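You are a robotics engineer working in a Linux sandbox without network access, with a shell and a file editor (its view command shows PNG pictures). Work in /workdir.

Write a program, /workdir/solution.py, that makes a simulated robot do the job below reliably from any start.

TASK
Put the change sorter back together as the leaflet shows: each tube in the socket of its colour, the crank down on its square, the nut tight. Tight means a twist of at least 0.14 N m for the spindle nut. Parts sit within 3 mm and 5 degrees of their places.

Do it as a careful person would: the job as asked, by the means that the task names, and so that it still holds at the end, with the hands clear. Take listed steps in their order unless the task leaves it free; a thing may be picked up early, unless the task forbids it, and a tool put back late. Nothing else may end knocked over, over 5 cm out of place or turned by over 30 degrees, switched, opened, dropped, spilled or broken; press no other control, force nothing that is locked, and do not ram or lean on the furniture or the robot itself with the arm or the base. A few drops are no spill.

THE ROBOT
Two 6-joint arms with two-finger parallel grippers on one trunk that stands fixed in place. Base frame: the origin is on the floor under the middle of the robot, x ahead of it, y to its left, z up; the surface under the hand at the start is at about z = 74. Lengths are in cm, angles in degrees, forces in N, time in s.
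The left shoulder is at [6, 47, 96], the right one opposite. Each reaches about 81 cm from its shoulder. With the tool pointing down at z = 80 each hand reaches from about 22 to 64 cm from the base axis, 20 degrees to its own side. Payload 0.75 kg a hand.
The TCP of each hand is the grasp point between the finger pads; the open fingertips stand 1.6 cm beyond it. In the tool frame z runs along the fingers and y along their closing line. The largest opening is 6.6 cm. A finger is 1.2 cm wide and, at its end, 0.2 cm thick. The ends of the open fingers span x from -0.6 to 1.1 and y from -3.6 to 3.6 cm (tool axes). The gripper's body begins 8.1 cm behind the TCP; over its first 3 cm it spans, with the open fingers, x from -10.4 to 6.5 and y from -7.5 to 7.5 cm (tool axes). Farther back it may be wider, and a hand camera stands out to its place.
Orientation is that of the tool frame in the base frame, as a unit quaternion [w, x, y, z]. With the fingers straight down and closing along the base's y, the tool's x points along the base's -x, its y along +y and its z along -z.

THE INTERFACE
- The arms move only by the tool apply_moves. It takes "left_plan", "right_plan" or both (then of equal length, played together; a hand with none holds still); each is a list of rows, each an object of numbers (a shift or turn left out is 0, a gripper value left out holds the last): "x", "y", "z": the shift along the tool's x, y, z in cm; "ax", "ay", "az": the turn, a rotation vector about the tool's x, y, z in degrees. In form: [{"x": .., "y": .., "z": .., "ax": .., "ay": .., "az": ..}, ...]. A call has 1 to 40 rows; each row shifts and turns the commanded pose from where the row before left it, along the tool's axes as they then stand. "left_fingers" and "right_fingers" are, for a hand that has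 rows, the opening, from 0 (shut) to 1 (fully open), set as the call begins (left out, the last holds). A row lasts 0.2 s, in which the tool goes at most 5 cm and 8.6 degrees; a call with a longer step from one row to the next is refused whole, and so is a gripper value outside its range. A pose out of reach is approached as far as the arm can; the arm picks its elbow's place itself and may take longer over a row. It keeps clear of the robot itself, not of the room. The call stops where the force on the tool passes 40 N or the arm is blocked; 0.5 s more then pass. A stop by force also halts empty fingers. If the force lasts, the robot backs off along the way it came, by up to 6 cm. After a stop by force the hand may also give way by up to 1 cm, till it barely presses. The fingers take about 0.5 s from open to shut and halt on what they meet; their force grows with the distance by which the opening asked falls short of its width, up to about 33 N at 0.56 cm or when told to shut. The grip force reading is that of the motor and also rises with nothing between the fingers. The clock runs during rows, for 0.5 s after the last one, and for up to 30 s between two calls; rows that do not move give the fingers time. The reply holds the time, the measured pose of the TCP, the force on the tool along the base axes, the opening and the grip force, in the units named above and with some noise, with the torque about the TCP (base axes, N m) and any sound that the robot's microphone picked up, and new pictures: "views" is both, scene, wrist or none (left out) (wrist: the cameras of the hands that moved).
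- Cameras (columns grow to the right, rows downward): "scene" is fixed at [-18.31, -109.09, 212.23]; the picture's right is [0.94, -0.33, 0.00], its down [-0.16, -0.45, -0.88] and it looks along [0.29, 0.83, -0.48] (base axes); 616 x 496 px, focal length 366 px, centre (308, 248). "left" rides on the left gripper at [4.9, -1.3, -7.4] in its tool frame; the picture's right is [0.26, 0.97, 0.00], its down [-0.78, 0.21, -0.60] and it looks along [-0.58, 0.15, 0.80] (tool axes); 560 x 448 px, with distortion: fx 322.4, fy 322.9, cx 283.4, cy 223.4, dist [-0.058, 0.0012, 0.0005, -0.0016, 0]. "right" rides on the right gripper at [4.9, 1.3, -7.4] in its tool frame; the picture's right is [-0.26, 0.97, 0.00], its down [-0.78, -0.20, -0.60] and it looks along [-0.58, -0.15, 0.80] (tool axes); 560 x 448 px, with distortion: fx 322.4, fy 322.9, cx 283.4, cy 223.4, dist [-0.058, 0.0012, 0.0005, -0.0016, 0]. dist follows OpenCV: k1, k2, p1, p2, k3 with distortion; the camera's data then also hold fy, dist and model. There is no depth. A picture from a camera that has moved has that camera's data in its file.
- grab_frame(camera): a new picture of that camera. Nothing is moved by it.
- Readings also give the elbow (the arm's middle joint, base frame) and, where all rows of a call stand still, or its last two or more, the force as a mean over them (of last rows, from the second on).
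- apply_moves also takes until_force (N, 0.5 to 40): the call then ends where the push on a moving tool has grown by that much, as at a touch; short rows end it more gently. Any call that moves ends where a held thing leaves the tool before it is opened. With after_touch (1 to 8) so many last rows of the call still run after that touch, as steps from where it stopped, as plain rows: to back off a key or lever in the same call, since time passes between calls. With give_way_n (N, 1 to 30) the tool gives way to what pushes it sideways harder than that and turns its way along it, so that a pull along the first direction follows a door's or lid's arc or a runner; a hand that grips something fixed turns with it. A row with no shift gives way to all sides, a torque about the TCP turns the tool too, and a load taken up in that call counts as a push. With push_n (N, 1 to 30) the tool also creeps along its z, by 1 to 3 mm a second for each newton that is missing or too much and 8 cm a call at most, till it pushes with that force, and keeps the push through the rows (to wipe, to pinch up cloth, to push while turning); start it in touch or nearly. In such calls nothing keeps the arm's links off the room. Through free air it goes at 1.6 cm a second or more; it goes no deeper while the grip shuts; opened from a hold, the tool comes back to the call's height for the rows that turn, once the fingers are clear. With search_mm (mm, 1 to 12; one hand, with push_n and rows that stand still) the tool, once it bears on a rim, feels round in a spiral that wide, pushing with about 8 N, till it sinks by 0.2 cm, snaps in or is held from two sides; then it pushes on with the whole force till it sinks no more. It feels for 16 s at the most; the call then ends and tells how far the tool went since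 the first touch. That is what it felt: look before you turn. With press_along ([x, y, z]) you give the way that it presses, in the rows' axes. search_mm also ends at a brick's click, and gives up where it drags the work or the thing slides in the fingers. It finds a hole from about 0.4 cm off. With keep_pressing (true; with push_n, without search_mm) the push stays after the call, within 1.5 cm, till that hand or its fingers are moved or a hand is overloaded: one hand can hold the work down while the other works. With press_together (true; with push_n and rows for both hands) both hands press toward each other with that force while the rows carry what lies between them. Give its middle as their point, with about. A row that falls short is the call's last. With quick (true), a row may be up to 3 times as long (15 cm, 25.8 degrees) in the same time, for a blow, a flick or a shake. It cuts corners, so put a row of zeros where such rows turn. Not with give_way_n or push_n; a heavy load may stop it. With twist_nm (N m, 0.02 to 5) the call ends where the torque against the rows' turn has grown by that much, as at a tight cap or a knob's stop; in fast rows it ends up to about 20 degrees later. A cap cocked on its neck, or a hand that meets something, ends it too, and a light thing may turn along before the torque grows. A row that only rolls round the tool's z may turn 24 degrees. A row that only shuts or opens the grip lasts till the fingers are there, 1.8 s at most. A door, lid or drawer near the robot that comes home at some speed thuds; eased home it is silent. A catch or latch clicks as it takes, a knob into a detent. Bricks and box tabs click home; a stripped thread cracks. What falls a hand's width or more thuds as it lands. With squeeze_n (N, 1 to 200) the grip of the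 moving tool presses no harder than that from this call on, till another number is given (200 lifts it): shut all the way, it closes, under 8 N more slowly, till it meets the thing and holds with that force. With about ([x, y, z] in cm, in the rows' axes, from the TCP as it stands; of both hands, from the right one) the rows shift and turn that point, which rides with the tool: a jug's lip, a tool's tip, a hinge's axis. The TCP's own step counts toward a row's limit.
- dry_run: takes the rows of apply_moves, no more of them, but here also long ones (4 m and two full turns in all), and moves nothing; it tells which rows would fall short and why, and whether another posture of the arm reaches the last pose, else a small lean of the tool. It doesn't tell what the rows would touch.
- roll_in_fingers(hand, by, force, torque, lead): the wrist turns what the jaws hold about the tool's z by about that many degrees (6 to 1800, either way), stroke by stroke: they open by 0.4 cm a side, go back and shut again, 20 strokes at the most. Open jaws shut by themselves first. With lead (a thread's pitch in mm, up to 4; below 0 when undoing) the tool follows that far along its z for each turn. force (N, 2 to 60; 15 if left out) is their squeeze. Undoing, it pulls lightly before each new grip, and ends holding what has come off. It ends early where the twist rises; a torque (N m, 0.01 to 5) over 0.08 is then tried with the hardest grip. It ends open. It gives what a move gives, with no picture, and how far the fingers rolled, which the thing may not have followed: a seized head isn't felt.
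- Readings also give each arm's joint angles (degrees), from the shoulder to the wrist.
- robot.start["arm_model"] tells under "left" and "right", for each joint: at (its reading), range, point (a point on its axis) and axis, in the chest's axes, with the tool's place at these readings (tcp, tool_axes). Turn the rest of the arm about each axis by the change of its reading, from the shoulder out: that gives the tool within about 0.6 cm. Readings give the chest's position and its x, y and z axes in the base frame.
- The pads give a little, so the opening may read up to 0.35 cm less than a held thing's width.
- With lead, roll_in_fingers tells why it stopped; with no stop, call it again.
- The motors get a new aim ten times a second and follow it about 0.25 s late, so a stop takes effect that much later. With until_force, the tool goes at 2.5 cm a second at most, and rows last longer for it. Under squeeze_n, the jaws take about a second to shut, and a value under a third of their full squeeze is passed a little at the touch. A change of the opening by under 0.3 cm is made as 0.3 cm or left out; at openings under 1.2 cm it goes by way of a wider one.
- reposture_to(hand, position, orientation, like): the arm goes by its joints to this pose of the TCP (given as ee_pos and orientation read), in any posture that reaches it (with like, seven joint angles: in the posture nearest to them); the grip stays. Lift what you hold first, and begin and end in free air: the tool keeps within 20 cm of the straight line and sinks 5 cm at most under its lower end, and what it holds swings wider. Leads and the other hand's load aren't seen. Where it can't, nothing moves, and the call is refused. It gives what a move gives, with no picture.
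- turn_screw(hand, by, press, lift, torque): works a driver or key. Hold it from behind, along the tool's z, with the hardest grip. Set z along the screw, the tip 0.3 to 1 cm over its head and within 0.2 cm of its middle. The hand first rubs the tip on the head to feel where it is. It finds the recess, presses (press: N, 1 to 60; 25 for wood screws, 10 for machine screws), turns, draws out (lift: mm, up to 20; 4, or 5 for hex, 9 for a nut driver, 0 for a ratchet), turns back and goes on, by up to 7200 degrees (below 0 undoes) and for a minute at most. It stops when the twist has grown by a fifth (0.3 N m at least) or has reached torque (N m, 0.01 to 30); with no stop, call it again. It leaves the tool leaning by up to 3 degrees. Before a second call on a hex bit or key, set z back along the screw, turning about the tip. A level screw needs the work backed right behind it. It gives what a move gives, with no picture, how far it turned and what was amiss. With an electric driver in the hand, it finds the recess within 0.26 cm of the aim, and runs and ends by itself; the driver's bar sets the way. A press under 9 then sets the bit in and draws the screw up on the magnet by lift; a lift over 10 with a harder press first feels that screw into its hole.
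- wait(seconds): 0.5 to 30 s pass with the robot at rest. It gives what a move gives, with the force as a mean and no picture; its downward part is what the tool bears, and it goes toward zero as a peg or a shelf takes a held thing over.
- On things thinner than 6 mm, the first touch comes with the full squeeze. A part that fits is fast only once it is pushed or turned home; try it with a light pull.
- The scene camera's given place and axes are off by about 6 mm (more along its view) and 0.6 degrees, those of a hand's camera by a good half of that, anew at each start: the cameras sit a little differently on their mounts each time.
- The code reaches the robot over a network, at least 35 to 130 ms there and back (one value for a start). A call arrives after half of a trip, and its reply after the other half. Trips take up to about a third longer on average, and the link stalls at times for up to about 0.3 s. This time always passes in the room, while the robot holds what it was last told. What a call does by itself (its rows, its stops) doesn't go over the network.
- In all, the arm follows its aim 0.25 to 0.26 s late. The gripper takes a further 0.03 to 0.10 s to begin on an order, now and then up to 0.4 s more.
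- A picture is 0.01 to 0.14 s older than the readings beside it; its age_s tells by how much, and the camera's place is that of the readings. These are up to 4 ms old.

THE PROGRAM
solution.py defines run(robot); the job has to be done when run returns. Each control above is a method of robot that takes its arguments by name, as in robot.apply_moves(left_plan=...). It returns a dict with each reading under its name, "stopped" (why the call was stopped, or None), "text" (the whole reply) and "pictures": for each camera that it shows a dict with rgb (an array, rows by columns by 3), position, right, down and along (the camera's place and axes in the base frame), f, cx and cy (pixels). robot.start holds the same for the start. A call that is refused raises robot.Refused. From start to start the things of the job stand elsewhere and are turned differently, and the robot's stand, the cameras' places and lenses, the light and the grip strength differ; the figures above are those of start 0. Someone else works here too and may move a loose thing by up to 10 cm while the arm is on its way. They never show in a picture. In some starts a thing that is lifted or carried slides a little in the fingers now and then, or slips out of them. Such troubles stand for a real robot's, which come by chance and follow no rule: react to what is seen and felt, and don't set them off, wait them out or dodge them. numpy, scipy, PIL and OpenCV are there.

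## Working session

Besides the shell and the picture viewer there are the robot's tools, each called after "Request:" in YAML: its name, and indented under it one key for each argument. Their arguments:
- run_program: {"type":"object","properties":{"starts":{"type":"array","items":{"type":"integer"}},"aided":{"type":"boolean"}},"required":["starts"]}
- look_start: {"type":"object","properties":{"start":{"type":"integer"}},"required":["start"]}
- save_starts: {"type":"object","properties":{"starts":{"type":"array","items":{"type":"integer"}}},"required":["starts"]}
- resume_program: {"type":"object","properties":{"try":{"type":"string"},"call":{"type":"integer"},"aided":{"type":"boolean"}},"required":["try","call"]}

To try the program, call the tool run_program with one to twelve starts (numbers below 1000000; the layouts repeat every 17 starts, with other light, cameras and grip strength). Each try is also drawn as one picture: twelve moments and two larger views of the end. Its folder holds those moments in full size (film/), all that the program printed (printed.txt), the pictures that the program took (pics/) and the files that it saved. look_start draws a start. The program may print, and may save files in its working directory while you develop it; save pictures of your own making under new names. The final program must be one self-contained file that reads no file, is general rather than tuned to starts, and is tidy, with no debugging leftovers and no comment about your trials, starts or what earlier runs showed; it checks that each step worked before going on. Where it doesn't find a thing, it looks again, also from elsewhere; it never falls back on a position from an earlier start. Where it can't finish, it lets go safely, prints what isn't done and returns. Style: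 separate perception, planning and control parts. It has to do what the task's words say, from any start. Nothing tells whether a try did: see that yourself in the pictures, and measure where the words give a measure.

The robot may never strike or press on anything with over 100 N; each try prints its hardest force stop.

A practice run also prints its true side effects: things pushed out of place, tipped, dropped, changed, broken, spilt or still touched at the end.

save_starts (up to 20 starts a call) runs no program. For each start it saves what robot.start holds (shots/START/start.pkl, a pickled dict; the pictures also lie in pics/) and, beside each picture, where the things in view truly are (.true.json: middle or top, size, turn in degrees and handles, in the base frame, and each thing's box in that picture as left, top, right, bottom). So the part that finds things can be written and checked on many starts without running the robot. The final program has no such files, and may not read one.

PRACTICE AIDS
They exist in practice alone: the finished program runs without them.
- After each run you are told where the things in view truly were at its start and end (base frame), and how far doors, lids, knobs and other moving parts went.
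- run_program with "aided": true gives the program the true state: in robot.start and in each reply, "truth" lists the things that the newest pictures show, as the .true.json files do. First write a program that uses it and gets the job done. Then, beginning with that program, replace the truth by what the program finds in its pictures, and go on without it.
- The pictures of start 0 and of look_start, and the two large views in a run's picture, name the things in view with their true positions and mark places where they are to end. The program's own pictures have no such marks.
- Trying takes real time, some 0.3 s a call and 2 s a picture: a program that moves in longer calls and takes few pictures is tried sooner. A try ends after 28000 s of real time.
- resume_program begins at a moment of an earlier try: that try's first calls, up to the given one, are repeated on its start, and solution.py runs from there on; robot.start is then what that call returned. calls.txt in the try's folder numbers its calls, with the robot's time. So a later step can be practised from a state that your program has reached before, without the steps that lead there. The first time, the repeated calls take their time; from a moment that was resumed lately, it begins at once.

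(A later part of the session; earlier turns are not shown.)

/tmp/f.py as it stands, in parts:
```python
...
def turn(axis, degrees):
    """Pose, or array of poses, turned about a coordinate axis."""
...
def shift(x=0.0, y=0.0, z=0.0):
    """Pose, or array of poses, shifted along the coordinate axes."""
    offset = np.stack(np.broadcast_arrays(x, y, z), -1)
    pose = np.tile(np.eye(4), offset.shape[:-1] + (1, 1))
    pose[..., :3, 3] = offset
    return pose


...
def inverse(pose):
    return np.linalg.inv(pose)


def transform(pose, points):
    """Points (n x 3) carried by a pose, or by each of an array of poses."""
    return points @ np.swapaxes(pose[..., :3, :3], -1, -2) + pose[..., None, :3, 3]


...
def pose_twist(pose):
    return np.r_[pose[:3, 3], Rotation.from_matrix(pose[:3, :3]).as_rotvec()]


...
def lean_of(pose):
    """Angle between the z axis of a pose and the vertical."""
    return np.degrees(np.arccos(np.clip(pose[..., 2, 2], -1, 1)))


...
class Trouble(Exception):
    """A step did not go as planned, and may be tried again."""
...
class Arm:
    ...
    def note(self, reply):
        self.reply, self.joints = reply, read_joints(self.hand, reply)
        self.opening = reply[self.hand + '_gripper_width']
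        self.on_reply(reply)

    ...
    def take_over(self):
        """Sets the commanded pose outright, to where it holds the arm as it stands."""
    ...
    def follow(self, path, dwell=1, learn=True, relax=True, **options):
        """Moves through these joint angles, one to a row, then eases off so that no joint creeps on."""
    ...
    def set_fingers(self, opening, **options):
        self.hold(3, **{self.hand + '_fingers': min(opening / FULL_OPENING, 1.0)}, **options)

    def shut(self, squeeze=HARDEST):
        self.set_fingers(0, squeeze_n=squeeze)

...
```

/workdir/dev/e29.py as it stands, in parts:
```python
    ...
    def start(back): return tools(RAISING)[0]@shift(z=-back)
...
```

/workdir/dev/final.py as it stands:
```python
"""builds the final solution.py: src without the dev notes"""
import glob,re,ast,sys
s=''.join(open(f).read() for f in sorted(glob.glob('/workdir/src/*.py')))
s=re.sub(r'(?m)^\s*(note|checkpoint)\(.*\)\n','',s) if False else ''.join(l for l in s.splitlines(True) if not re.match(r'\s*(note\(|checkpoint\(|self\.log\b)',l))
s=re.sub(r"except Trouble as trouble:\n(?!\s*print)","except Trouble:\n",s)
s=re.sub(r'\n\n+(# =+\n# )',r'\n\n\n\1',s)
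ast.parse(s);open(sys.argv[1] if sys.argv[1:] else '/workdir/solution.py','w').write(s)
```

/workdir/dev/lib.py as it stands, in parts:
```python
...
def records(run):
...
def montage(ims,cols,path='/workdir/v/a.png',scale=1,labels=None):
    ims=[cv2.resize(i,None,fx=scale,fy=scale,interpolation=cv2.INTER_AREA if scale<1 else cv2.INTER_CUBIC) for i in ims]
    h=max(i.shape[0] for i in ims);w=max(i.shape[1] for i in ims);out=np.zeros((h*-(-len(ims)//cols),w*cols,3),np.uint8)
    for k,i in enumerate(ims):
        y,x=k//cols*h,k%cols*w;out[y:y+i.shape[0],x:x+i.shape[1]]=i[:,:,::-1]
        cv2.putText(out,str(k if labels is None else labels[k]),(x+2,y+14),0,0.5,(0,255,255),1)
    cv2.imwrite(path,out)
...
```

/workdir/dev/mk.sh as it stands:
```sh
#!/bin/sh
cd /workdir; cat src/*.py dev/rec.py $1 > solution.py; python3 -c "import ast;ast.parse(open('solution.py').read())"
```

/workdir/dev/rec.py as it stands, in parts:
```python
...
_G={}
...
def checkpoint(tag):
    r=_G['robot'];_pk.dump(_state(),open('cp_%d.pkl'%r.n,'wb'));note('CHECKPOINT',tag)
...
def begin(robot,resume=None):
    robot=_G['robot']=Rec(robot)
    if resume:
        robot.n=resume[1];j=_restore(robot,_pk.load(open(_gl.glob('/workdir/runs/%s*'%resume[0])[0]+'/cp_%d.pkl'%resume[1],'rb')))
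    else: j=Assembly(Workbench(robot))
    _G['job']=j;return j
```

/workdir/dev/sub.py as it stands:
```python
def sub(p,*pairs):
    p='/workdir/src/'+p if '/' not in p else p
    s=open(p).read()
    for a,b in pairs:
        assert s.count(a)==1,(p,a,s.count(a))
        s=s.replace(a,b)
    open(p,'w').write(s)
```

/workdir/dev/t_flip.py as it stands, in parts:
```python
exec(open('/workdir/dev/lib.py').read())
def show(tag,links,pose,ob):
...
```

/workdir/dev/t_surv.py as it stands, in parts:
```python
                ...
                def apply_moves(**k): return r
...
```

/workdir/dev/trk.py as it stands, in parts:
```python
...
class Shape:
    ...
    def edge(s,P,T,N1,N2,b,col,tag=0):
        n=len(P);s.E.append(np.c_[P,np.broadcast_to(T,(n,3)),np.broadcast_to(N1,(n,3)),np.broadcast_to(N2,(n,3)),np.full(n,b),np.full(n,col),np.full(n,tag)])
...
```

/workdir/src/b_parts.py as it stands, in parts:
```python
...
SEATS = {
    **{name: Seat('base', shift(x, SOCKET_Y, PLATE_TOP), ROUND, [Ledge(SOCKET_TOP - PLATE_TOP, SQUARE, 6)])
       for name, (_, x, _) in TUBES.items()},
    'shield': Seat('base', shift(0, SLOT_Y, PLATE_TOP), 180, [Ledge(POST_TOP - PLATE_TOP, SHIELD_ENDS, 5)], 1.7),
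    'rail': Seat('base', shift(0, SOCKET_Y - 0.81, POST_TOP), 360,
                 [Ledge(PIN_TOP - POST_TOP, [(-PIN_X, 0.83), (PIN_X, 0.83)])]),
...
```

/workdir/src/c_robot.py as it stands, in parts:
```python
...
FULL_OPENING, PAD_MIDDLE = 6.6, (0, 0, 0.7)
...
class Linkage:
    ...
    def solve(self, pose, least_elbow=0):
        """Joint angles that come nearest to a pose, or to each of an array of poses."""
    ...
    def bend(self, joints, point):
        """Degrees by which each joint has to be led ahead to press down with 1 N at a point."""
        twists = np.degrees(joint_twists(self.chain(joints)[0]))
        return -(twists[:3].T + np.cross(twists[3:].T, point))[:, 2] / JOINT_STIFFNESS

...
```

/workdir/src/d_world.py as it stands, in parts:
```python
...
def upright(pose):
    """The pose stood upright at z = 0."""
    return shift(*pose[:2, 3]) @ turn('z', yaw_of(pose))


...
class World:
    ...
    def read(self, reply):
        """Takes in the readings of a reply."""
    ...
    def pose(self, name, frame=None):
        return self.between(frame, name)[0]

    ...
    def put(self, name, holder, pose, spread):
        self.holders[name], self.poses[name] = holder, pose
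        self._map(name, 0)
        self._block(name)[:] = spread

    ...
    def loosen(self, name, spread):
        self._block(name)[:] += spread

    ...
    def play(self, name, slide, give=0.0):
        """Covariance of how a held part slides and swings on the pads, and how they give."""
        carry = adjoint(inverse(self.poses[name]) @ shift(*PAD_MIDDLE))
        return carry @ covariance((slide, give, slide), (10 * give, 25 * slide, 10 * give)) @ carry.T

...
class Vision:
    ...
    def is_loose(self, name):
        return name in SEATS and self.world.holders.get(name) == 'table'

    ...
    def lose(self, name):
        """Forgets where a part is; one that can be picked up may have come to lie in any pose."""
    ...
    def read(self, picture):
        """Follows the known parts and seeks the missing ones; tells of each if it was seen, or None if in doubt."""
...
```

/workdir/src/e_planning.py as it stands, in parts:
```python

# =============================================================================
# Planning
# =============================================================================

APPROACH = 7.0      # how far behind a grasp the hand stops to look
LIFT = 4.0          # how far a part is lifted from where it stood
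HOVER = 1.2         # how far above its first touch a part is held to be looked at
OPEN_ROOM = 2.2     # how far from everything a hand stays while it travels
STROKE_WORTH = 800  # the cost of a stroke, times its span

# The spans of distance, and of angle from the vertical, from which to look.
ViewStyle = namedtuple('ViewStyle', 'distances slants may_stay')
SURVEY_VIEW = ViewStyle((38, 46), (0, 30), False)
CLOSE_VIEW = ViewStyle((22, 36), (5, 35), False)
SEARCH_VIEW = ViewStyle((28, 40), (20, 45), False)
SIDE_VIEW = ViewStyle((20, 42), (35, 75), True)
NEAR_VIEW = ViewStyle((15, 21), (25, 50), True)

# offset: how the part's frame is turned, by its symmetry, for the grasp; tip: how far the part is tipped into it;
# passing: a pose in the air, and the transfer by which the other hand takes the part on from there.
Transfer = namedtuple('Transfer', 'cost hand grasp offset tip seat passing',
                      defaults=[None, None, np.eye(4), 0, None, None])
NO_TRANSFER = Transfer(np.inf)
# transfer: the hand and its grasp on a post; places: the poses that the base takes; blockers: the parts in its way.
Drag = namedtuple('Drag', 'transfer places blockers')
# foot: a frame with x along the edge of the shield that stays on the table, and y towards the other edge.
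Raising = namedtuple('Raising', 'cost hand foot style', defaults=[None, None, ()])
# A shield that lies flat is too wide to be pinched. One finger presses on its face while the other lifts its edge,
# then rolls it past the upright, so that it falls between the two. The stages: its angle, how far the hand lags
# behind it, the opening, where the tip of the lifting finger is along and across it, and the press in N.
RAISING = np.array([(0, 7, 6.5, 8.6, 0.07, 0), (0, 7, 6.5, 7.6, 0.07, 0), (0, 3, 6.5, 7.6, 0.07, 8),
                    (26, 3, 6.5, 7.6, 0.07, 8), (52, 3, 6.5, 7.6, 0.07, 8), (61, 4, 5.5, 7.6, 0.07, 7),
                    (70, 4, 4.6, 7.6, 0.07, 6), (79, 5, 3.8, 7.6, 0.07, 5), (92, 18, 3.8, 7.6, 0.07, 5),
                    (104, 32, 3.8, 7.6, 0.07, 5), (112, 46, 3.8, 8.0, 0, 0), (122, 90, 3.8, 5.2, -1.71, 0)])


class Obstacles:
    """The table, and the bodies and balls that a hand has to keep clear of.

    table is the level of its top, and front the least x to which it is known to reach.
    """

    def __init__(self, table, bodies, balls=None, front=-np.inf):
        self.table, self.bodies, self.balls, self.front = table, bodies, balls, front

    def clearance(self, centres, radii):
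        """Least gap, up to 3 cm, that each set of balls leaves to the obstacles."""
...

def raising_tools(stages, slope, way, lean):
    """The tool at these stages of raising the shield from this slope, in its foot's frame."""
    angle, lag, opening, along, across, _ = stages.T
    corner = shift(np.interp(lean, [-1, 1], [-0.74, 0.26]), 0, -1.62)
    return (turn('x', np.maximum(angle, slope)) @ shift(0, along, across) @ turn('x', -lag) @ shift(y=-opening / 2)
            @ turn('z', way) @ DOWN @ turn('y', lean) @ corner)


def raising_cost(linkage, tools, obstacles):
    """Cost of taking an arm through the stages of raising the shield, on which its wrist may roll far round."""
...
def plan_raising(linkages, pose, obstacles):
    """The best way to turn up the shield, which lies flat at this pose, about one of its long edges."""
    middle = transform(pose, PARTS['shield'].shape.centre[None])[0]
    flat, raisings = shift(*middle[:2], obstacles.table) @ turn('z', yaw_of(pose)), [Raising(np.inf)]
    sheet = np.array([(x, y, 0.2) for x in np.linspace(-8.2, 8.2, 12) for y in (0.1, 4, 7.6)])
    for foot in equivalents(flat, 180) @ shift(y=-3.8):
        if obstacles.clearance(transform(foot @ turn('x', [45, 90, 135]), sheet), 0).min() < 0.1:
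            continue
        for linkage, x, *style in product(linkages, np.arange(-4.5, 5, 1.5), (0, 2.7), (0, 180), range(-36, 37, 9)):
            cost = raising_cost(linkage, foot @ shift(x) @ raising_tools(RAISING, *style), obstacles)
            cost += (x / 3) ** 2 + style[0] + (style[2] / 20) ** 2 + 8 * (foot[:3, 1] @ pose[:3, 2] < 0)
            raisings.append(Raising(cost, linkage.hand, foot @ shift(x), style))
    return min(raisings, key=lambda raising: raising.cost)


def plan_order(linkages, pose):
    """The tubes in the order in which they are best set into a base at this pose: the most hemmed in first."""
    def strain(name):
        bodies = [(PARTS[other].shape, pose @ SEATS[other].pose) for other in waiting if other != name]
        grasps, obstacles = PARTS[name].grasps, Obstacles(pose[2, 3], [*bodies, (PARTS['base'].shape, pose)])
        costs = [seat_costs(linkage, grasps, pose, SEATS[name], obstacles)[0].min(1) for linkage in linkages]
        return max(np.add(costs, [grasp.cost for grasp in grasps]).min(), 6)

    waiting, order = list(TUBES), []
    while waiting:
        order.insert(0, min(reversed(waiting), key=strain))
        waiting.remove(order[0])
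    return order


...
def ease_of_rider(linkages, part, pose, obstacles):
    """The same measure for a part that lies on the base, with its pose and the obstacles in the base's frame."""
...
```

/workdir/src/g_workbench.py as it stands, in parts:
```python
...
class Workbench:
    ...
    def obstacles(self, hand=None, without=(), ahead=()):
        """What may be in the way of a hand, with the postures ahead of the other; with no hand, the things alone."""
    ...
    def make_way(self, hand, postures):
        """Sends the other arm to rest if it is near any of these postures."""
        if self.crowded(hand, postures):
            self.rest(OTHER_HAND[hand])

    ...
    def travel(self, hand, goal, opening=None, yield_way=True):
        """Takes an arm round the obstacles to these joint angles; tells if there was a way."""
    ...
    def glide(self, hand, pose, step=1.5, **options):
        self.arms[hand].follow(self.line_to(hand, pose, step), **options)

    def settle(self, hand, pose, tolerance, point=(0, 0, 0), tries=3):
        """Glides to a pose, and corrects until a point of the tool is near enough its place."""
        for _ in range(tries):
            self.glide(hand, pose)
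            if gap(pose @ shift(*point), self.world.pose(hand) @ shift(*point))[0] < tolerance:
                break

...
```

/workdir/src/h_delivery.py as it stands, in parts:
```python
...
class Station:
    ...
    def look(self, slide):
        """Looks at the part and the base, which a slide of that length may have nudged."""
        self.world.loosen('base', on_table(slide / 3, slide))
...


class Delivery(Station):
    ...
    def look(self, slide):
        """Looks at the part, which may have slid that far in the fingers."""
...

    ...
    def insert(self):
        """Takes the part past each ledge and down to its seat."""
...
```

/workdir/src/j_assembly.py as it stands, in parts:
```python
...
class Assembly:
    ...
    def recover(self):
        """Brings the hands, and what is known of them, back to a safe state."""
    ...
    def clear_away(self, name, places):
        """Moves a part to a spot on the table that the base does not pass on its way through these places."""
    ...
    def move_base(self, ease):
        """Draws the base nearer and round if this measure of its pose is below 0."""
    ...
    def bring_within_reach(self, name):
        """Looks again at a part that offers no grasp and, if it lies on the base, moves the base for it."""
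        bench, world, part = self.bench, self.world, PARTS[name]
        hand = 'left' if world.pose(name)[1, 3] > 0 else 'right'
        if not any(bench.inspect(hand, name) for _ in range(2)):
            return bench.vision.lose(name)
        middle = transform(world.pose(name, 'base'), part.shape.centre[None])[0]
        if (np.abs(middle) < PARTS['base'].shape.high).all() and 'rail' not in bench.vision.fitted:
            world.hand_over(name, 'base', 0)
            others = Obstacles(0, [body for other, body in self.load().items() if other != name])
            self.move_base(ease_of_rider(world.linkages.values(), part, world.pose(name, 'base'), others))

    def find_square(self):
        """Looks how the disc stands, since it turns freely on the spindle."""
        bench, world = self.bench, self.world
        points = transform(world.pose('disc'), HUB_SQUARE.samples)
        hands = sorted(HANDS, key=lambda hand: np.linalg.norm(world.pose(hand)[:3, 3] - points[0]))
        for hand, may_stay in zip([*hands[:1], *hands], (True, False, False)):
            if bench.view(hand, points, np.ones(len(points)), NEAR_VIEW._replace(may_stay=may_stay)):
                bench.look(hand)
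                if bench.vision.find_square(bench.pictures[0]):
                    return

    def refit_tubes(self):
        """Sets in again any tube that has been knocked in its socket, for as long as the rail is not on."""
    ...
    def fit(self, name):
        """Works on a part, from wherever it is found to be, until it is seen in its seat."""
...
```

```bash
cd /workdir; grep -n -A8 "def play" src/d_world.py; grep -n -A6 "def upright" src/*.py; python3 - <<'EOF'
import sys,re;sys.path.insert(0,'/workdir/dev')
from sub import sub
sub('e_planning.py',("(0, 7, 6.5, 8.6, 0.07, 0)","(0, 7, 6.5, 8.2, 0.07, 0)"),
("(112, 46, 3.8, 8.0, 0, 0), (122, 90, 3.8, 5.2, -1.71, 0)","(107, 42, 3.8, 8.0, 0, 0), (116, 90, 3.8, 5.4, -1.71, 0)"),
("""        if obstacles.clearance(transform(foot @ turn('x', [45, 90, 135]), sheet), 0).min() < 0.1:
            continue
        for linkage, x, *style in product(linkages, np.arange(-4.5, 5, 1.5), (0, 2.7), (0, 180), range(-36, 37, 9)):
            cost = raising_cost(linkage, foot @ shift(x) @ raising_tools(RAISING, *style), obstacles)
            cost += (x / 3) ** 2 + style[0] + (style[2] / 20) ** 2 + 8 * (foot[:3, 1] @ pose[:3, 2] < 0)
""","""        flat_room, *rooms = obstacles.clearance(transform(foot @ turn('x', [0, 45, 90, 135]), sheet), 0)
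        slope = 2.7 * (flat_room < 0)       # its far edge may lie on the stand's plate
        for linkage, x, *style in product(linkages, np.arange(-4.5, 5, 1.5), [slope], (0, 180), range(-36, 37, 9)):
            cost = raising_cost(linkage, foot @ shift(x) @ raising_tools(RAISING, *style), obstacles)
            cost += (x / 3) ** 2 + (style[2] / 20) ** 2 + 8 * (foot[:3, 1] @ pose[:3, 2] < 0)
"""),
("            raisings.append(Raising(cost, linkage.hand, foot @ shift(x), style))\n","            raisings.append(Raising(cost if min(rooms) > 0.1 else np.inf, linkage.hand, foot @ shift(x), style))\n"),
("for y in (0.1, 4, 7.6)])","for y in (0.1, 4, 7.4)])"))
open('src/h_raising.py','w').write('''

# =============================================================================
# Control: taking up the shield when it lies flat
# =============================================================================

class Raiser:
    """Turns the shield up about one of its long edges, and takes it by the other."""

    def __init__(self, bench, raising):
        self.bench, self.world, self.hand, self.style = bench, bench.world, raising.hand, raising.style
        self.arm, self.linkage = bench.arms[self.hand], self.world.linkages[self.hand]
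        self.local = inverse(self.world.pose('shield')) @ raising.foot
        note('raising', raising.cost, self.hand, self.style, raising.foot[:3, 3])

    def foot(self):
        return self.world.pose('table') @ upright(self.world.pose('shield') @ self.local)

    def tools(self, stages):
        return self.foot() @ raising_tools(stages, *self.style)

    def approach(self):
        """Sets the open fingers down, one on the shield's face and one beyond its edge."""
        def tool(back):
            return self.tools(RAISING)[0] @ shift(z=-back)

        bench, hand = self.bench, self.hand
        bench.make_way(hand, self.linkage.solve(self.tools(RAISING)))
        if not bench.travel(hand, self.linkage.solve(tool(APPROACH)), FULL_OPENING):
            raise Trouble('no way to the shield')
        for back in (3.5, 1.0):
            if 'shield' not in bench.look(hand):
                raise Trouble('the shield is not where it was')
            bench.settle(hand, tool(back), 0.15, tries=2)
        checkpoint('above')
        bench.glide(hand, tool(0), 0.4, learn=False)

    def go_to(self, stage, **fingers):
        """Moves on to a stage from the one before it."""
        first, last = RAISING[stage - 1], RAISING[stage]
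        stages = np.linspace(first, last, int(np.abs((last - first) * [1, 1, 8, 8, 8, 1]).max() / 3) + 2)[1:]
        self.arm.follow([joints + press * self.linkage.bend(joints, self.foot()[:3, 3])
                         for joints, press in zip(self.linkage.solve(self.tools(stages)), stages[:, 5])],
                        learn=False, relax=False, **fingers)
        note('stage', stage, pose_twist(inverse(self.tools(stages)[-1]) @ self.world.pose(self.hand)), snap(self.hand, stage))

    def run(self):
        bench, world, hand = self.bench, self.world, self.hand
        self.approach()
        try:
            for stage, (angle, _, opening, _, _, press) in enumerate(RAISING[1:], 1):
                closing = {hand + '_fingers': opening / FULL_OPENING, 'squeeze_n': 12}
                self.go_to(stage, **closing if opening < RAISING[stage - 1, 2] else {})
                if press and not angle:
                    self.arm.set_fingers(opening - 0.9, squeeze_n=4)
        finally:
            self.arm.shut()
        note('caught', self.arm.opening, snap(hand, 'shut'))
        if not 0.08 < self.arm.opening < 0.75:
            bench.vision.lose('shield')
            raise Trouble('the fingers missed the shield')
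        flat = inverse(self.local).round()
        flat[:3, 3] = inverse(self.local)[0, 3], 3.8 - 3.8 * flat[1, 2], 0.19
        world.put('shield', hand, inverse(self.tools(RAISING)[-1]) @ self.foot() @ turn('x', RAISING[-1, 0]) @ flat, 0)
        world.loosen('shield', world.play('shield', 0.4, 0.04))
        bench.glide(hand, shift(z=LIFT) @ world.pose(hand), 1.0)
        bench.look(hand)
''')
sub('j_assembly.py',('''        """Looks again at a part that offers no grasp and, if it lies on the base, moves the base for it."""''',
'''        """Looks again at a part that offers no grasp; raises it if it lies flat, or moves the base under it."""'''),
('''            self.move_base(ease_of_rider(world.linkages.values(), part, world.pose(name, 'base'), others))
''','''            self.move_base(ease_of_rider(world.linkages.values(), part, world.pose(name, 'base'), others))
        elif name == 'shield' and abs(lean_of(world.pose(name)) - 90) < 10:
            self.raise_shield()

    def raise_shield(self):
        """Takes up the shield, which lies flat; or clears away a loose part that is in the way of that."""
        for blockers in ([], *([name] for name in SEATS if self.bench.vision.is_loose(name) and name != 'shield')):
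            raising = plan_raising(self.world.linkages.values(), self.world.pose('shield'),
                                   self.bench.obstacles(without=['shield', *blockers]))
            if raising.hand and blockers:
                return self.clear_away(blockers[0], raising.foot @ shift(y=np.arange(-20, 5, 4)))
            if raising.hand:
                return Raiser(self.bench, raising).run()
'''))
EOF
cat > dev/e31.py <<'EOF'
# dev: flat shield, integrated
import re as _re
_S=int(_re.search(r'start(\d+)',_os.getcwd()).group(1))
RESUME={109:('072_start109',205)}
def snap(hand,tag):
    b=_G['job'].bench;a=b.arms[hand];r=a.reply
    out='open %.2f gf %.1f F %s'%(a.opening,r[hand+'_gripper_force'],r[hand+'_force'])
    if tag in (4,7,8,9,10,11,'shut'): b.robot.apply_moves(views='wrist',**{hand+'_plan':[{}]})
    return out
def run(robot):
    try:
        r,n=RESUME[_S]
        j=begin(robot,(r,n));j.bench.vision.searches={}
        for a in j.bench.arms.values(): a.take_over()
        j.recover();j.ATTEMPTS=4
        try: j.fit('shield');checkpoint('done shield')
        except (Trouble,Defeat) as e: note('TROUBLE',e)
    except Exception: note(_tb.format_exc());print('CRASH')
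EOF
ls src; sed -i 's/^steps=.*//; /^for row,T in zip/,$d' dev/t_flip.py; python3 dev/t_flip.py; sh dev/mk.sh dev/e31.py
```

```text
136:    def play(self, name, slide, give=0.0):
137-        """Covariance of how a held part slides and swings on the pads, and how they give."""
138-        carry = adjoint(inverse(self.poses[name]) @ shift(*PAD_MIDDLE))
139-        return carry @ covariance((slide, give, slide), (10 * give, 25 * slide, 10 * give)) @ carry.T
140-
141-    def hand_over(self, name, holder, spread):
142-        """Gives a part, where it is, to another holder."""
143-        self.poses[name], motion = self.between(holder, name)
144-        self.holders[name] = holder
src/d_world.py:25:def upright(pose):
src/d_world.py-26-    """The pose stood upright at z = 0."""
src/d_world.py-27-    return shift(*pose[:2, 3]) @ turn('z', yaw_of(pose))
src/d_world.py-28-
src/d_world.py-29-
src/d_world.py-30-def is_standing(pose):
src/d_world.py-31-    """Whether a part at this pose over the table stands on it as it should."""
a_geometry.py
b_parts.py
c_robot.py
d_perception.py
d_world.py
e_planning.py
f_control.py
g_workbench.py
h_delivery.py
h_raising.py
i_tightening.py
j_assembly.py
050_start109 inf None None 0.5s
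050_start109 no rail 15.0 left (array([49.9 , 29.09, 73.96]), np.float64(-58.51166102900894), [np.float64(2.7), 0, -18]) 0.4s
050_start113 inf None None 0.1s
050_start113 no rail inf None None 0.1s
050_start110 inf None None 0.3s
050_start110 no rail 16.7 left (array([42.61, 12.49, 73.96]), np.float64(-117.64375079819905), [np.float64(0.0), 180, 36]) 0.3s
[[-0.24 -0.05 -0.97 52.68]
 [-0.97  0.01  0.24 26.38]
 [ 0.    1.   -0.05 74.56]
 [ 0.    0.    0.    1.  ]]
461 () 15.2 left (array([46.4 , 32.59, 74.  ]), np.float64(-104.0), [np.float64(2.7), 0, 18]) 0.4s
[[-26.  46.  79.  19.  64.  69.]
 [-26.  45.  81.  19.  63.  68.]
 [-27.  43.  85.  21.  58.  65.]
 [-29.  32. 109.  49.  32.  30.]
 [-34.  30. 128. 119.  38. -50.]
 [-35.  32. 131. 128.  47. -63.]
 [-37.  35. 134. 134.  60. -74.]
 [-38.  40. 136. 136.  72. -82.]
 [-40.  39. 139. 135.  74. -84.]
 [-41.  38. 142. 134.  73. -84.]
 [-41.  31. 143. 131.  63. -78.]
 [-33.  20. 125.  61.  29.  14.]]
461 ('rail',) 12.6 left (array([44.95, 26.77, 74.  ]), np.float64(-104.0), [np.float64(2.7), 0, 9]) 0.3s
```

```bash
cd /workdir; python3 - <<'EOF'
import sys,re;sys.path.insert(0,'/workdir/dev')
from sub import sub
sub('e_planning.py',("""        slope = 2.7 * (flat_room < 0)       # its far edge may lie on the stand's plate
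        for linkage, x, *style in product(linkages, np.arange(-4.5, 5, 1.5), [slope], (0, 180), range(-36, 37, 9)):
            cost = raising_cost(linkage, foot @ shift(x) @ raising_tools(RAISING, *style), obstacles)
            cost += (x / 3) ** 2 + (style[2] / 20) ** 2 + 8 * (foot[:3, 1] @ pose[:3, 2] < 0)
            raisings.append(Raising(cost if min(rooms) > 0.1 else np.inf, linkage.hand, foot @ shift(x), style))
""","""        if min(rooms) < 0.1:
            continue
        slopes = (0, 2.7) if flat_room < 0 else (0,)        # its other edge may lie on the stand's plate
        for linkage, x, *style in product(linkages, np.arange(-4.5, 5, 1.5), slopes, (0, 180), range(-36, 37, 9)):
            cost = raising_cost(linkage, foot @ shift(x) @ raising_tools(RAISING, *style), obstacles)
            cost += (x / 3) ** 2 + 2 * style[0] + (style[2] / 20) ** 2 + 8 * (foot[:3, 1] @ pose[:3, 2] < 0)
            raisings.append(Raising(cost, linkage.hand, foot @ shift(x), style))
"""))
sub('h_raising.py',("inverse(self.tools(RAISING)[-1]) @ self.foot() @ turn('x', RAISING[-1, 0]) @ flat","inverse(raising_tools(RAISING, *self.style)[-1]) @ turn('x', RAISING[-1, 0]) @ flat"))
EOF
grep -n "slopes" src/*.py | head; sed -i "s/RESUME={109:.*/RESUME={109:('050_start109',197)}/" dev/e31.py; sed -i 's/slopes = (0, 2.7)/starts = (0, 2.7)/; s/np.arange(-4.5, 5, 1.5), slopes,/np.arange(-4.5, 5, 1.5), starts,/' src/e_planning.py; python3 dev/t_flip.py | grep -v "^ *\["; sh dev/mk.sh dev/e31.py
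```

```text
src/d_perception.py:81:def slopes(image):
src/d_perception.py:97:        across, down = slopes(self.image)
src/d_perception.py:116:            self._borders[colour] = -6.0 * cv2.merge(slopes(cv2.GaussianBlur(self.mask(colour), (0, 0), 2.5)))
src/d_perception.py:151:def pixel_slopes(lens, pose, points):
src/d_perception.py:165:    motion = pixel_slopes(picture.lens, pose, points)
src/d_perception.py:205:        motion = np.einsum('ni,nij->nj', found.normals, pixel_slopes(picture.lens, pose, found.points))
src/e_planning.py:337:        slopes = (0, 2.7) if flat_room < 0 else (0,)        # its other edge may lie on the stand's plate
src/e_planning.py:338:        for linkage, x, *style in product(linkages, np.arange(-4.5, 5, 1.5), slopes, (0, 180), range(-36, 37, 9)):
050_start109 inf None None 0.7s
050_start109 no rail 20.4 left (array([49.9 , 29.09, 73.96]), np.float64(-58.51166102900894), [2.7, 0, -18]) 0.7s
050_start113 inf None None 0.1s
050_start113 no rail inf None None 0.1s
050_start110 inf None None 0.0s
050_start110 no rail 16.7 left (array([42.61, 12.49, 73.96]), np.float64(-117.64375079819905), [0, 180, 36]) 0.2s
461 () 20.6 left (array([46.4 , 32.59, 74.  ]), np.float64(-104.0), [2.7, 0, 18]) 0.7s
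461 ('rail',) 18.0 left (array([44.95, 26.77, 74.  ]), np.float64(-104.0), [2.7, 0, 9]) 0.6s
```

Request:
resume_program:
  try: "050_start109"
  call: 197

```text
start 109: the program ran to its end; ended at 1423 s after 197 calls; force stops 0; side effects: sorter shield is still touched; picture: runs/076_start109/film.png
truly, at the start (base frame, cm): change sorter base middle [46.0, 2.3, 83.5], turned -86.0 degrees; dime tube middle [29.9, 31.3, 77.7], turned 167.0 degrees; penny tube middle [51.0, 29.9, 77.7], turned -18.0 degrees; nickel tube middle [32.1, 21.6, 77.7], turned -146.0 degrees; front shield middle [62.1, 26.9, 78.2], turned -64.0 degrees; coin rail middle [42.3, 25.4, 74.8], turned -94.0 degrees; hopper bowl middle [41.8, -20.8, 75.9], turned 121.0 degrees; pocket disc middle [59.7, -34.0, 76.7], turned 85.0 degrees; hand crank middle [36.6, -37.0, 75.6], turned -76.0 degrees; spindle nut middle [28.9, -6.1, 74.7], turned 80.0 degrees
truly, at the end (base frame, cm): change sorter base middle [46.0, 2.3, 83.5], turned -86.0 degrees; dime tube middle [40.4, 7.5, 79.7], turned -18.0 degrees; penny tube middle [40.5, 4.0, 79.7], turned 12.0 degrees; nickel tube middle [40.8, 0.2, 79.7], turned -41.0 degrees; quarter tube middle [41.1, -3.6, 79.7], turned -166.0 degrees; front shield middle [25.7, 45.5, 103.4], turned 4.0 degrees; coin rail middle [32.7, 42.2, 74.8], turned 90.0 degrees; hopper bowl middle [41.8, -20.8, 75.9], turned 121.0 degrees; pocket disc middle [59.7, -34.0, 76.7], turned 85.0 degrees; hand crank middle [36.6, -37.0, 75.6], turned -76.0 degrees; spindle nut middle [28.9, -6.1, 74.7], turned 80.0 degrees
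While fitting the shield: there was no grasp for it.
While fitting the shield: the fingers missed the shield.
While fitting the shield: the fingers missed the shield.
```

```bash
cd /workdir; cat runs/076_start109/log.txt | cut -c1-200 | tail -70
```

```text
203  483 pick rail left 0.83 lean 0 tip 0 table
211  504 grip rail 0.33 0.36 [0.01 0.00 0.11 | -0.0 -0.0 -0.0]
213  506 station rail table left 0.56 0.00
217  517 CHECKPOINT hover rail
218  519 home rail [0.08 0.03 0.01 | 0.0 -0.3 -0.2]
221  523 released rail True [0.04 -0.02 -0.00 | -0.0 -0.0 0.1] True
221  523 trouble there was no grasp for it
225  533 raising 20.59 left [2.7, 0, -18] [49.93 29.07 73.96]
232  545 CHECKPOINT above
234  548 stage 1 [0.09 0.03 0.12 | 0.1 -0.0 -0.4] open 6.60 gf 0.0 F [5.0, -0.6, -2.7]
235  549 stage 2 [0.18 0.06 0.07 | 0.3 0.2 -0.4] open 6.60 gf 0.1 F [0.3, 1.9, 32.9]
237  558 stage 3 [0.47 -0.56 0.24 | 0.7 1.2 0.0] open 5.65 gf 0.2 F [5.6, -3.4, 11.6]
239  561 stage 4 [0.61 -0.72 0.44 | 2.1 0.6 -0.3] open 5.50 gf 0.0 F [5.7, 1.6, 18.8]
240  563 stage 5 [0.66 -1.45 0.44 | 2.7 0.9 0.6] open 5.57 gf 0.0 F [4.8, -0.4, 12.3]
241  564 stage 6 [0.98 -2.51 0.11 | 4.1 0.9 1.1] open 4.51 gf 0.0 F [3.1, -1.8, 5.2]
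243  567 stage 7 [0.74 -1.52 -0.28 | 3.3 0.9 1.4] open 3.81 gf 0.0 F [-13.2, 7.3, 25.8]
245  569 stage 8 [1.27 -1.48 0.35 | 3.7 2.0 -0.1] open 3.81 gf 0.1 F [4.6, 1.1, 3.8]
247  572 stage 9 [1.28 -1.70 0.27 | 3.8 2.1 0.0] open 3.81 gf 0.2 F [3.8, 0.4, 2.5]
249  574 stage 10 [0.17 -0.18 -0.06 | 0.6 0.4 0.1] open 3.81 gf 0.4 F [1.3, -3.2, -4.8]
251  579 stage 11 [-0.04 -0.07 0.01 | 0.1 0.1 -0.2] open 3.81 gf 0.0 F [-0.6, 0.2, -3.2]
253  582 caught 0.00 open 0.00 gf 24.3 F [0.7, -1.9, 1.1]
253  582 lose shield
253  582 trouble the fingers missed the shield
276  719 found shield table [53.34 26.54  0.02] z [-0.93 -0.37  0.01] yaw -68.24 1.83
278  745 raising 10.87 left [0, 0, -9] [45.13 26.53 73.95]
284  760 CHECKPOINT above
286  763 stage 1 [-0.04 0.09 -0.02 | 0.0 -0.3 -0.3] open 6.60 gf 0.0 F [5.3, -2.1, -2.5]
287  764 stage 2 [0.03 0.22 0.08 | -0.0 0.6 0.3] open 6.60 gf 0.0 F [1.8, 0.8, 31.7]
289  773 stage 3 [0.37 -0.44 0.49 | 0.6 1.0 -0.0] open 5.43 gf 0.0 F [4.6, -3.1, 11.1]
291  776 stage 4 [0.60 -0.76 0.83 | 2.0 0.8 -0.6] open 5.30 gf 0.1 F [5.6, -0.4, 16.6]
292  778 stage 5 [0.68 -1.52 0.64 | 3.0 1.1 -0.1] open 5.37 gf 0.0 F [4.7, -0.6, 11.0]
293  779 stage 6 [0.85 -2.42 0.26 | 4.2 0.8 1.7] open 4.53 gf 0.1 F [2.4, -0.4, 3.9]
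295  782 stage 7 [0.63 -1.54 -0.21 | 3.1 0.6 2.2] open 3.83 gf 0.2 F [-10.3, 8.0, 24.6]
297  784 stage 8 [0.74 -1.59 0.35 | 3.5 1.5 0.3] open 3.83 gf 0.2 F [3.1, 1.2, 0.5]
299  787 stage 9 [0.94 -1.76 0.33 | 3.5 1.7 0.2] open 3.83 gf 0.6 F [3.0, -0.6, -0.3]
301  789 stage 10 [0.09 -0.03 0.13 | 0.0 0.6 0.1] open 3.83 gf 0.0 F [0.7, -3.2, -5.3]
303  794 stage 11 [0.08 0.08 -0.15 | -0.3 0.4 -0.2] open 3.83 gf 0.0 F [-1.5, -0.2, -1.3]
305  796 caught 0.00 open 0.00 gf 23.5 F [-1.5, 0.9, 0.7]
305  796 lose shield
305  796 trouble the fingers missed the shield
315  822 lose stand
394 1423 TROUBLE not found: shield
```

```bash
cd /workdir; cat > dev/t_076.py <<'EOF'
exec(open('/workdir/dev/lib.py').read())
R=records('076_start109');ims=[];labs=[];n=197
for x in R[1:]:
    if x[0]=='note': continue
    n+=1
    if x[2].get('pictures') and 'left' in x[2]['pictures'] and (228<=n<=254 or 280<=n<=308): ims.append(x[2]['pictures']['left']['rgb']);labs.append(n)
montage(ims,5,'/workdir/v/l.png',0.68,labs)
EOF
python3 dev/t_076.py
```

```text
(no output)
```

View /workdir/v/l.png

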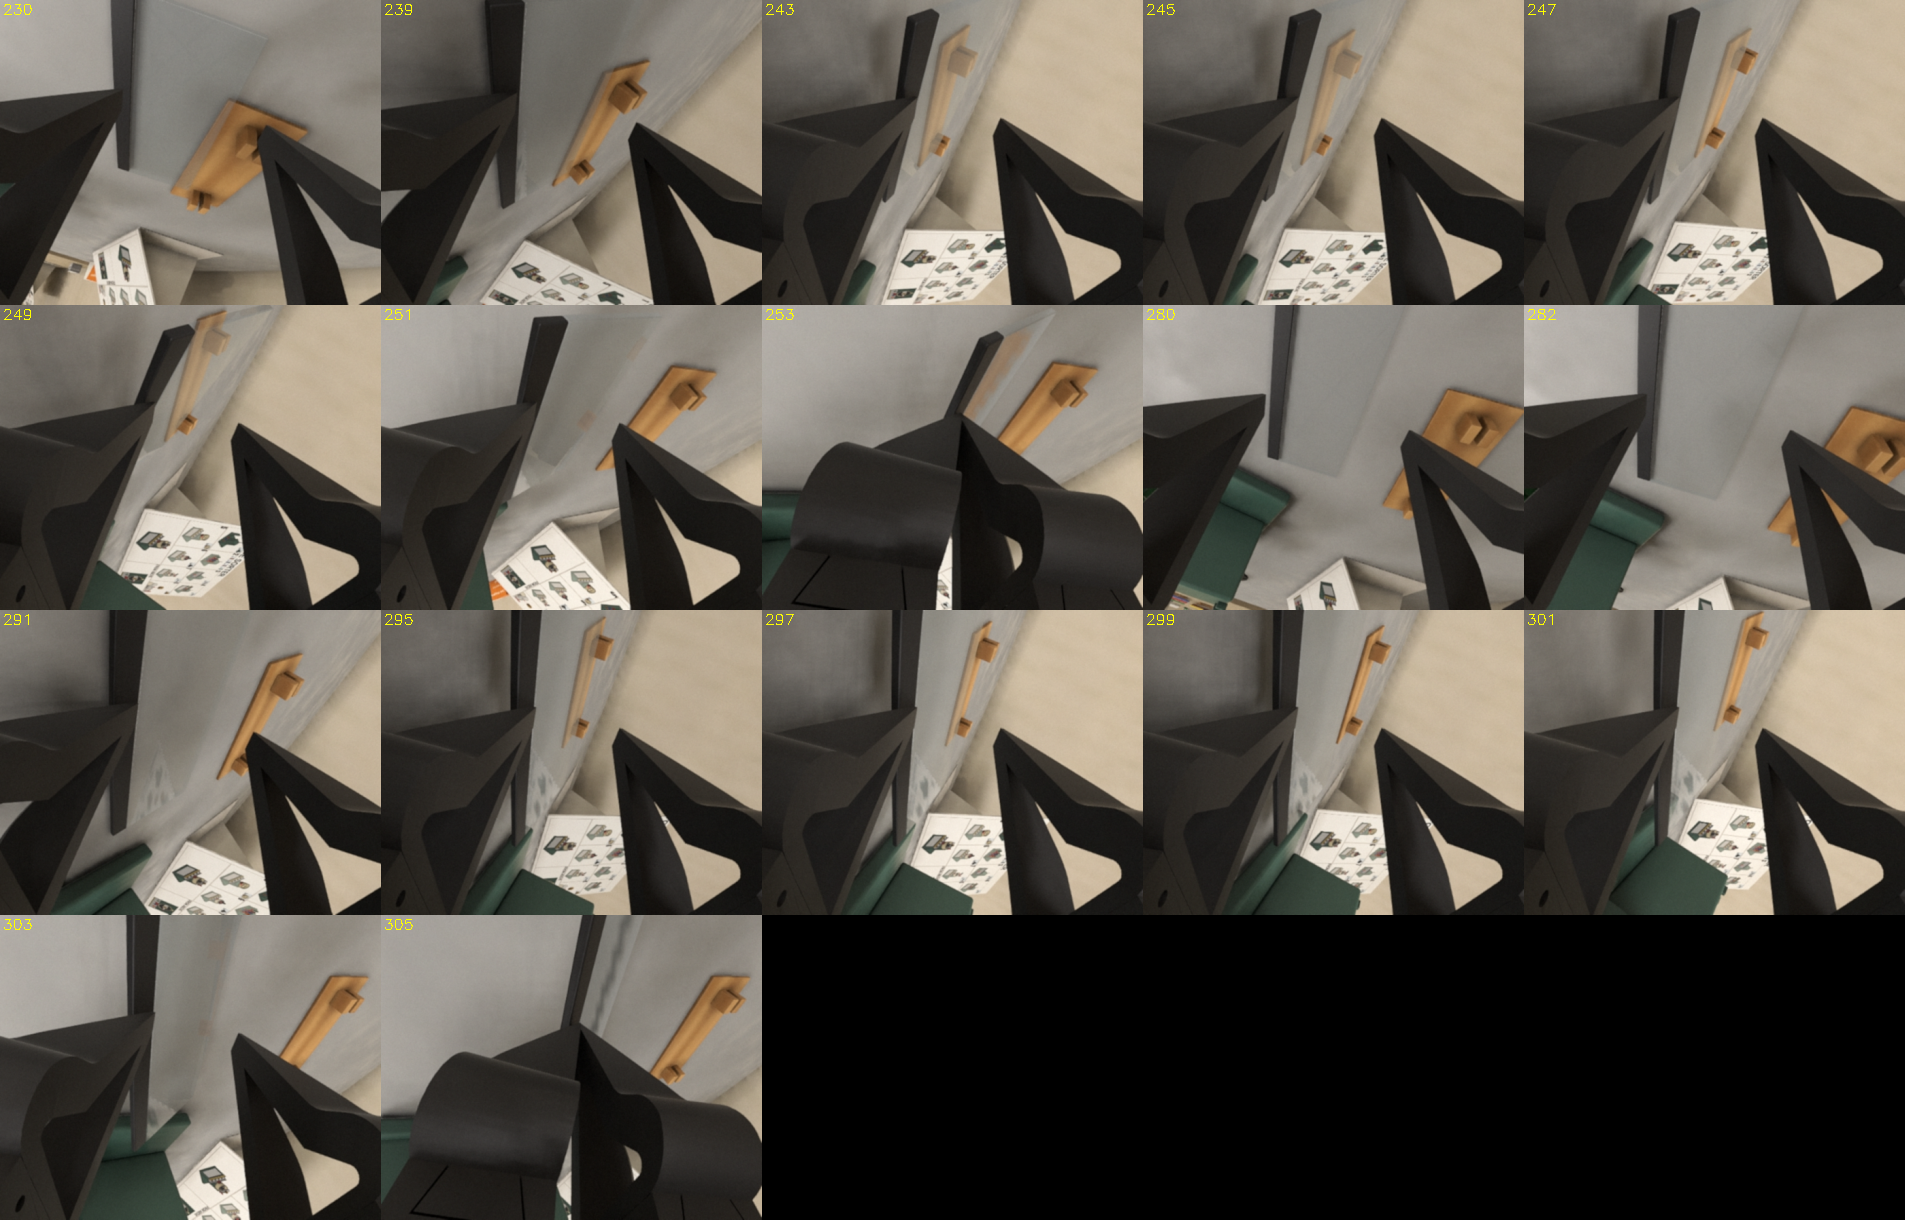

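```bash
cd /workdir; cp -r src src_raising; rm src/h_raising.py; python3 - <<'EOF'
s=open('src/e_planning.py').read()
a=s.index("# foot: a frame with x along");b=s.index("class Obstacles")
s=s[:a]+'\n\n'+s[b:]
a=s.index("def raising_tools");b=s.index("def plan_order")
s=s[:a]+s[b:]
open('src/e_planning.py','w').write(s)
EOF
cp src_old15/j_assembly.py src/j_assembly.py; cp src_old15/c_robot.py src/c_robot.py; diff -ru src_old15 src; python3 dev/final.py; diff dev/final_071.py solution.py | wc -l; awk 'length>120' solution.py; grep -n -i "raising\|note(\|checkpoint\|\.log\b" solution.py; wc -l solution.py
```

```text
diff -ru src_old15/b_parts.py src/b_parts.py
--- src_old15/b_parts.py	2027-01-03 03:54:44.507723973 +0000
+++ src/b_parts.py	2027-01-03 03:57:25.676775507 +0000
@@ -29,8 +29,8 @@
 Marks = namedtuple('Marks', 'channel higher lower normals')
 TINT, SATURATION, BRIGHTNESS = range(3)
 # For a part that has fallen over. grasps: more of them; sides: the turns about x at which it can lie;
-# tilts: those from which it settles on its foot.
-Righting = namedtuple('Righting', 'grasps sides tilts', defaults=[(), (), (0, 20, -20, 35, -35, 50, -50)])
+# tilts: those from which it settles on its foot; pitches: the turns about y from which it does so too.
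+Righting = namedtuple('Righting', 'grasps sides tilts pitches', defaults=[(), (), (0, 20, -20, 35, -35, 50, -50), ()])
 # symmetry: the turn about z that leaves the part the same; key: a colour to seek it by, and
 # where on the part, give or take, its middle lies; patch: how much of it shows, in square cm;
 # swivel: how far it may turn about z as the fingers shut on it; marks: what tells its ends apart.
@@ -166,8 +166,9 @@
     spares = fan(shift(KNOB_X, 0, 2.1) @ turn('z', 90), range(-130, 131, 10), 1.38, 3.2, 1.0)
     for side in (-1, 1):
         spares += fan(shift(0, 1.1 * side, 0.39) @ turn('x', -90 * side), range(-50, 51, 10), 0.78, 2.8, 0.9)
+    spares += fan(shift(z=0.39), range(105, 196, 10), 3.2, 5.0, 1.0)
     return Part(shape, 360, (RED, (KNOB_X, 0, 2.0), 0.4), 3, pinches((0, 0, 0.5), 0, 3.2, 5.0, 1.25),
-                righting=Righting(spares, (111, -111)))
+                righting=Righting(spares, (111, -111, 180), pitches=(-54, -65)))
 
 
 def nut_part():
diff -ru src_old15/d_perception.py src/d_perception.py
--- src_old15/d_perception.py	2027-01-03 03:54:44.508008353 +0000
+++ src/d_perception.py	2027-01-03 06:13:43.032591719 +0000
@@ -216,9 +216,10 @@
     inside = found.pixels + ((motion @ step - 2.0)[:, None] * found.normals)
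     matches = [sample(picture.mask(colour), inside[None, found.colours == colour])[0]
                for colour in set(found.colours) & set(COLOUR_SPANS)]
+    telling = sum(map(len, matches)) > 0.045 * len(inside)      # a mere sliver of colour tells nothing
     return Sighting(pose, information, prior @ (strain + step), found.shown,
                     (worth / (1 + miss ** 2)).sum() / found.weights.sum(),
-                    np.concatenate(matches).mean() if matches else 0.6)
+                    np.concatenate(matches).mean() if telling else 0.6)
 
 
 class Fingers:
diff -ru src_old15/e_planning.py src/e_planning.py
--- src_old15/e_planning.py	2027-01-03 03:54:44.508256323 +0000
+++ src/e_planning.py	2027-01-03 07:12:20.591886506 +0000
@@ -285,6 +285,8 @@
         return cheapest(transfers)
 
     footings = table_seats(part, part.righting.tilts, obstacles, random, 8)
+    for pitch in part.righting.pitches:
+        footings += table_seats(part, [0], obstacles, random, 8, turn('y', pitch))
     best = laying(pose, footings)
     sides = table_seats(part, part.righting.sides, obstacles, random, 20) if best.cost > 15 else []
     for _ in range(8 if sides else 0):
diff -ru src_old15/h_delivery.py src/h_delivery.py
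--- src_old15/h_delivery.py	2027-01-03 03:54:44.508183173 +0000
+++ src/h_delivery.py	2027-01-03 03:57:25.677947257 +0000
@@ -192,7 +192,7 @@
         """Takes it that the part has gone into its place from this height."""
         if self.seat.host == 'table':
             tilt = lean_of(self.seat.stance)
-            pose = self.place @ self.seat.stance if tilt > FALLEN else self.place
+            pose = self.place @ self.seat.stance if tilt > 80 else self.place
             self.world.put(self.name, 'table', pose, on_table(0.3 + min(tilt / 50, 1), 3 + min(tilt / 5, 10), pose))
         else:
             self.world.put(self.name, self.seat.host, self.place,
25
1113:                              picture.hsv[..., 1] / 0.06, np.log(picture.hsv[..., 2] + 0.02) / 0.5])
1131:                    cost = (miss / slack + np.abs(np.log(shares)).mean() + abs(self.room(point[None]) - 1.5) / 3
1961:    def note(self, reply):
1991:            self.note(self.robot.reposture_to(hand=self.hand, position=pose[:3, 3].tolist(),
2011:                self.note(self.robot.apply_moves(**{self.hand + '_plan': rows[first:first + 40]}, **chosen))
2105:            arm.note(reply)
3002 solution.py
```

```bash
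cd /workdir && ls && wc -l solution.py && python3 -c "import ast;ast.parse(open('solution.py').read());print('ok')" && diff <(cat dev/final_071.py) solution.py | head -150
```

```text
dev
pics
runs
shots
solution.py
src
src_old1
src_old10
src_old11
src_old12
src_old13
src_old14
src_old15
src_old2
src_old3
src_old4
src_old5
src_old6
src_old7
src_old8
src_old9
src_raising
start0
surveys
v
3002 solution.py
ok
255,256c255,256
< # tilts: those from which it settles on its foot.
< Righting = namedtuple('Righting', 'grasps sides tilts', defaults=[(), (), (0, 20, -20, 35, -35, 50, -50)])
---
> # tilts: those from which it settles on its foot; pitches: the turns about y from which it does so too.
> Righting = namedtuple('Righting', 'grasps sides tilts pitches', defaults=[(), (), (0, 20, -20, 35, -35, 50, -50), ()])
391a392
>     spares += fan(shift(z=0.39), range(105, 196, 10), 3.2, 5.0, 1.0)
393c394
<                 righting=Righting(spares, (111, -111)))
---
>                 righting=Righting(spares, (111, -111, 180), pitches=(-54, -65)))
825a827
>     telling = sum(map(len, matches)) > 0.045 * len(inside)      # a mere sliver of colour tells nothing
828c830
<                     np.concatenate(matches).mean() if matches else 0.6)
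---
>                     np.concatenate(matches).mean() if telling else 0.6)
1756a1759,1760
>     for pitch in part.righting.pitches:
>         footings += table_seats(part, [0], obstacles, random, 8, turn('y', pitch))
2416c2420
<             pose = self.place @ self.seat.stance if tilt > FALLEN else self.place
---
>             pose = self.place @ self.seat.stance if tilt > 80 else self.place
```

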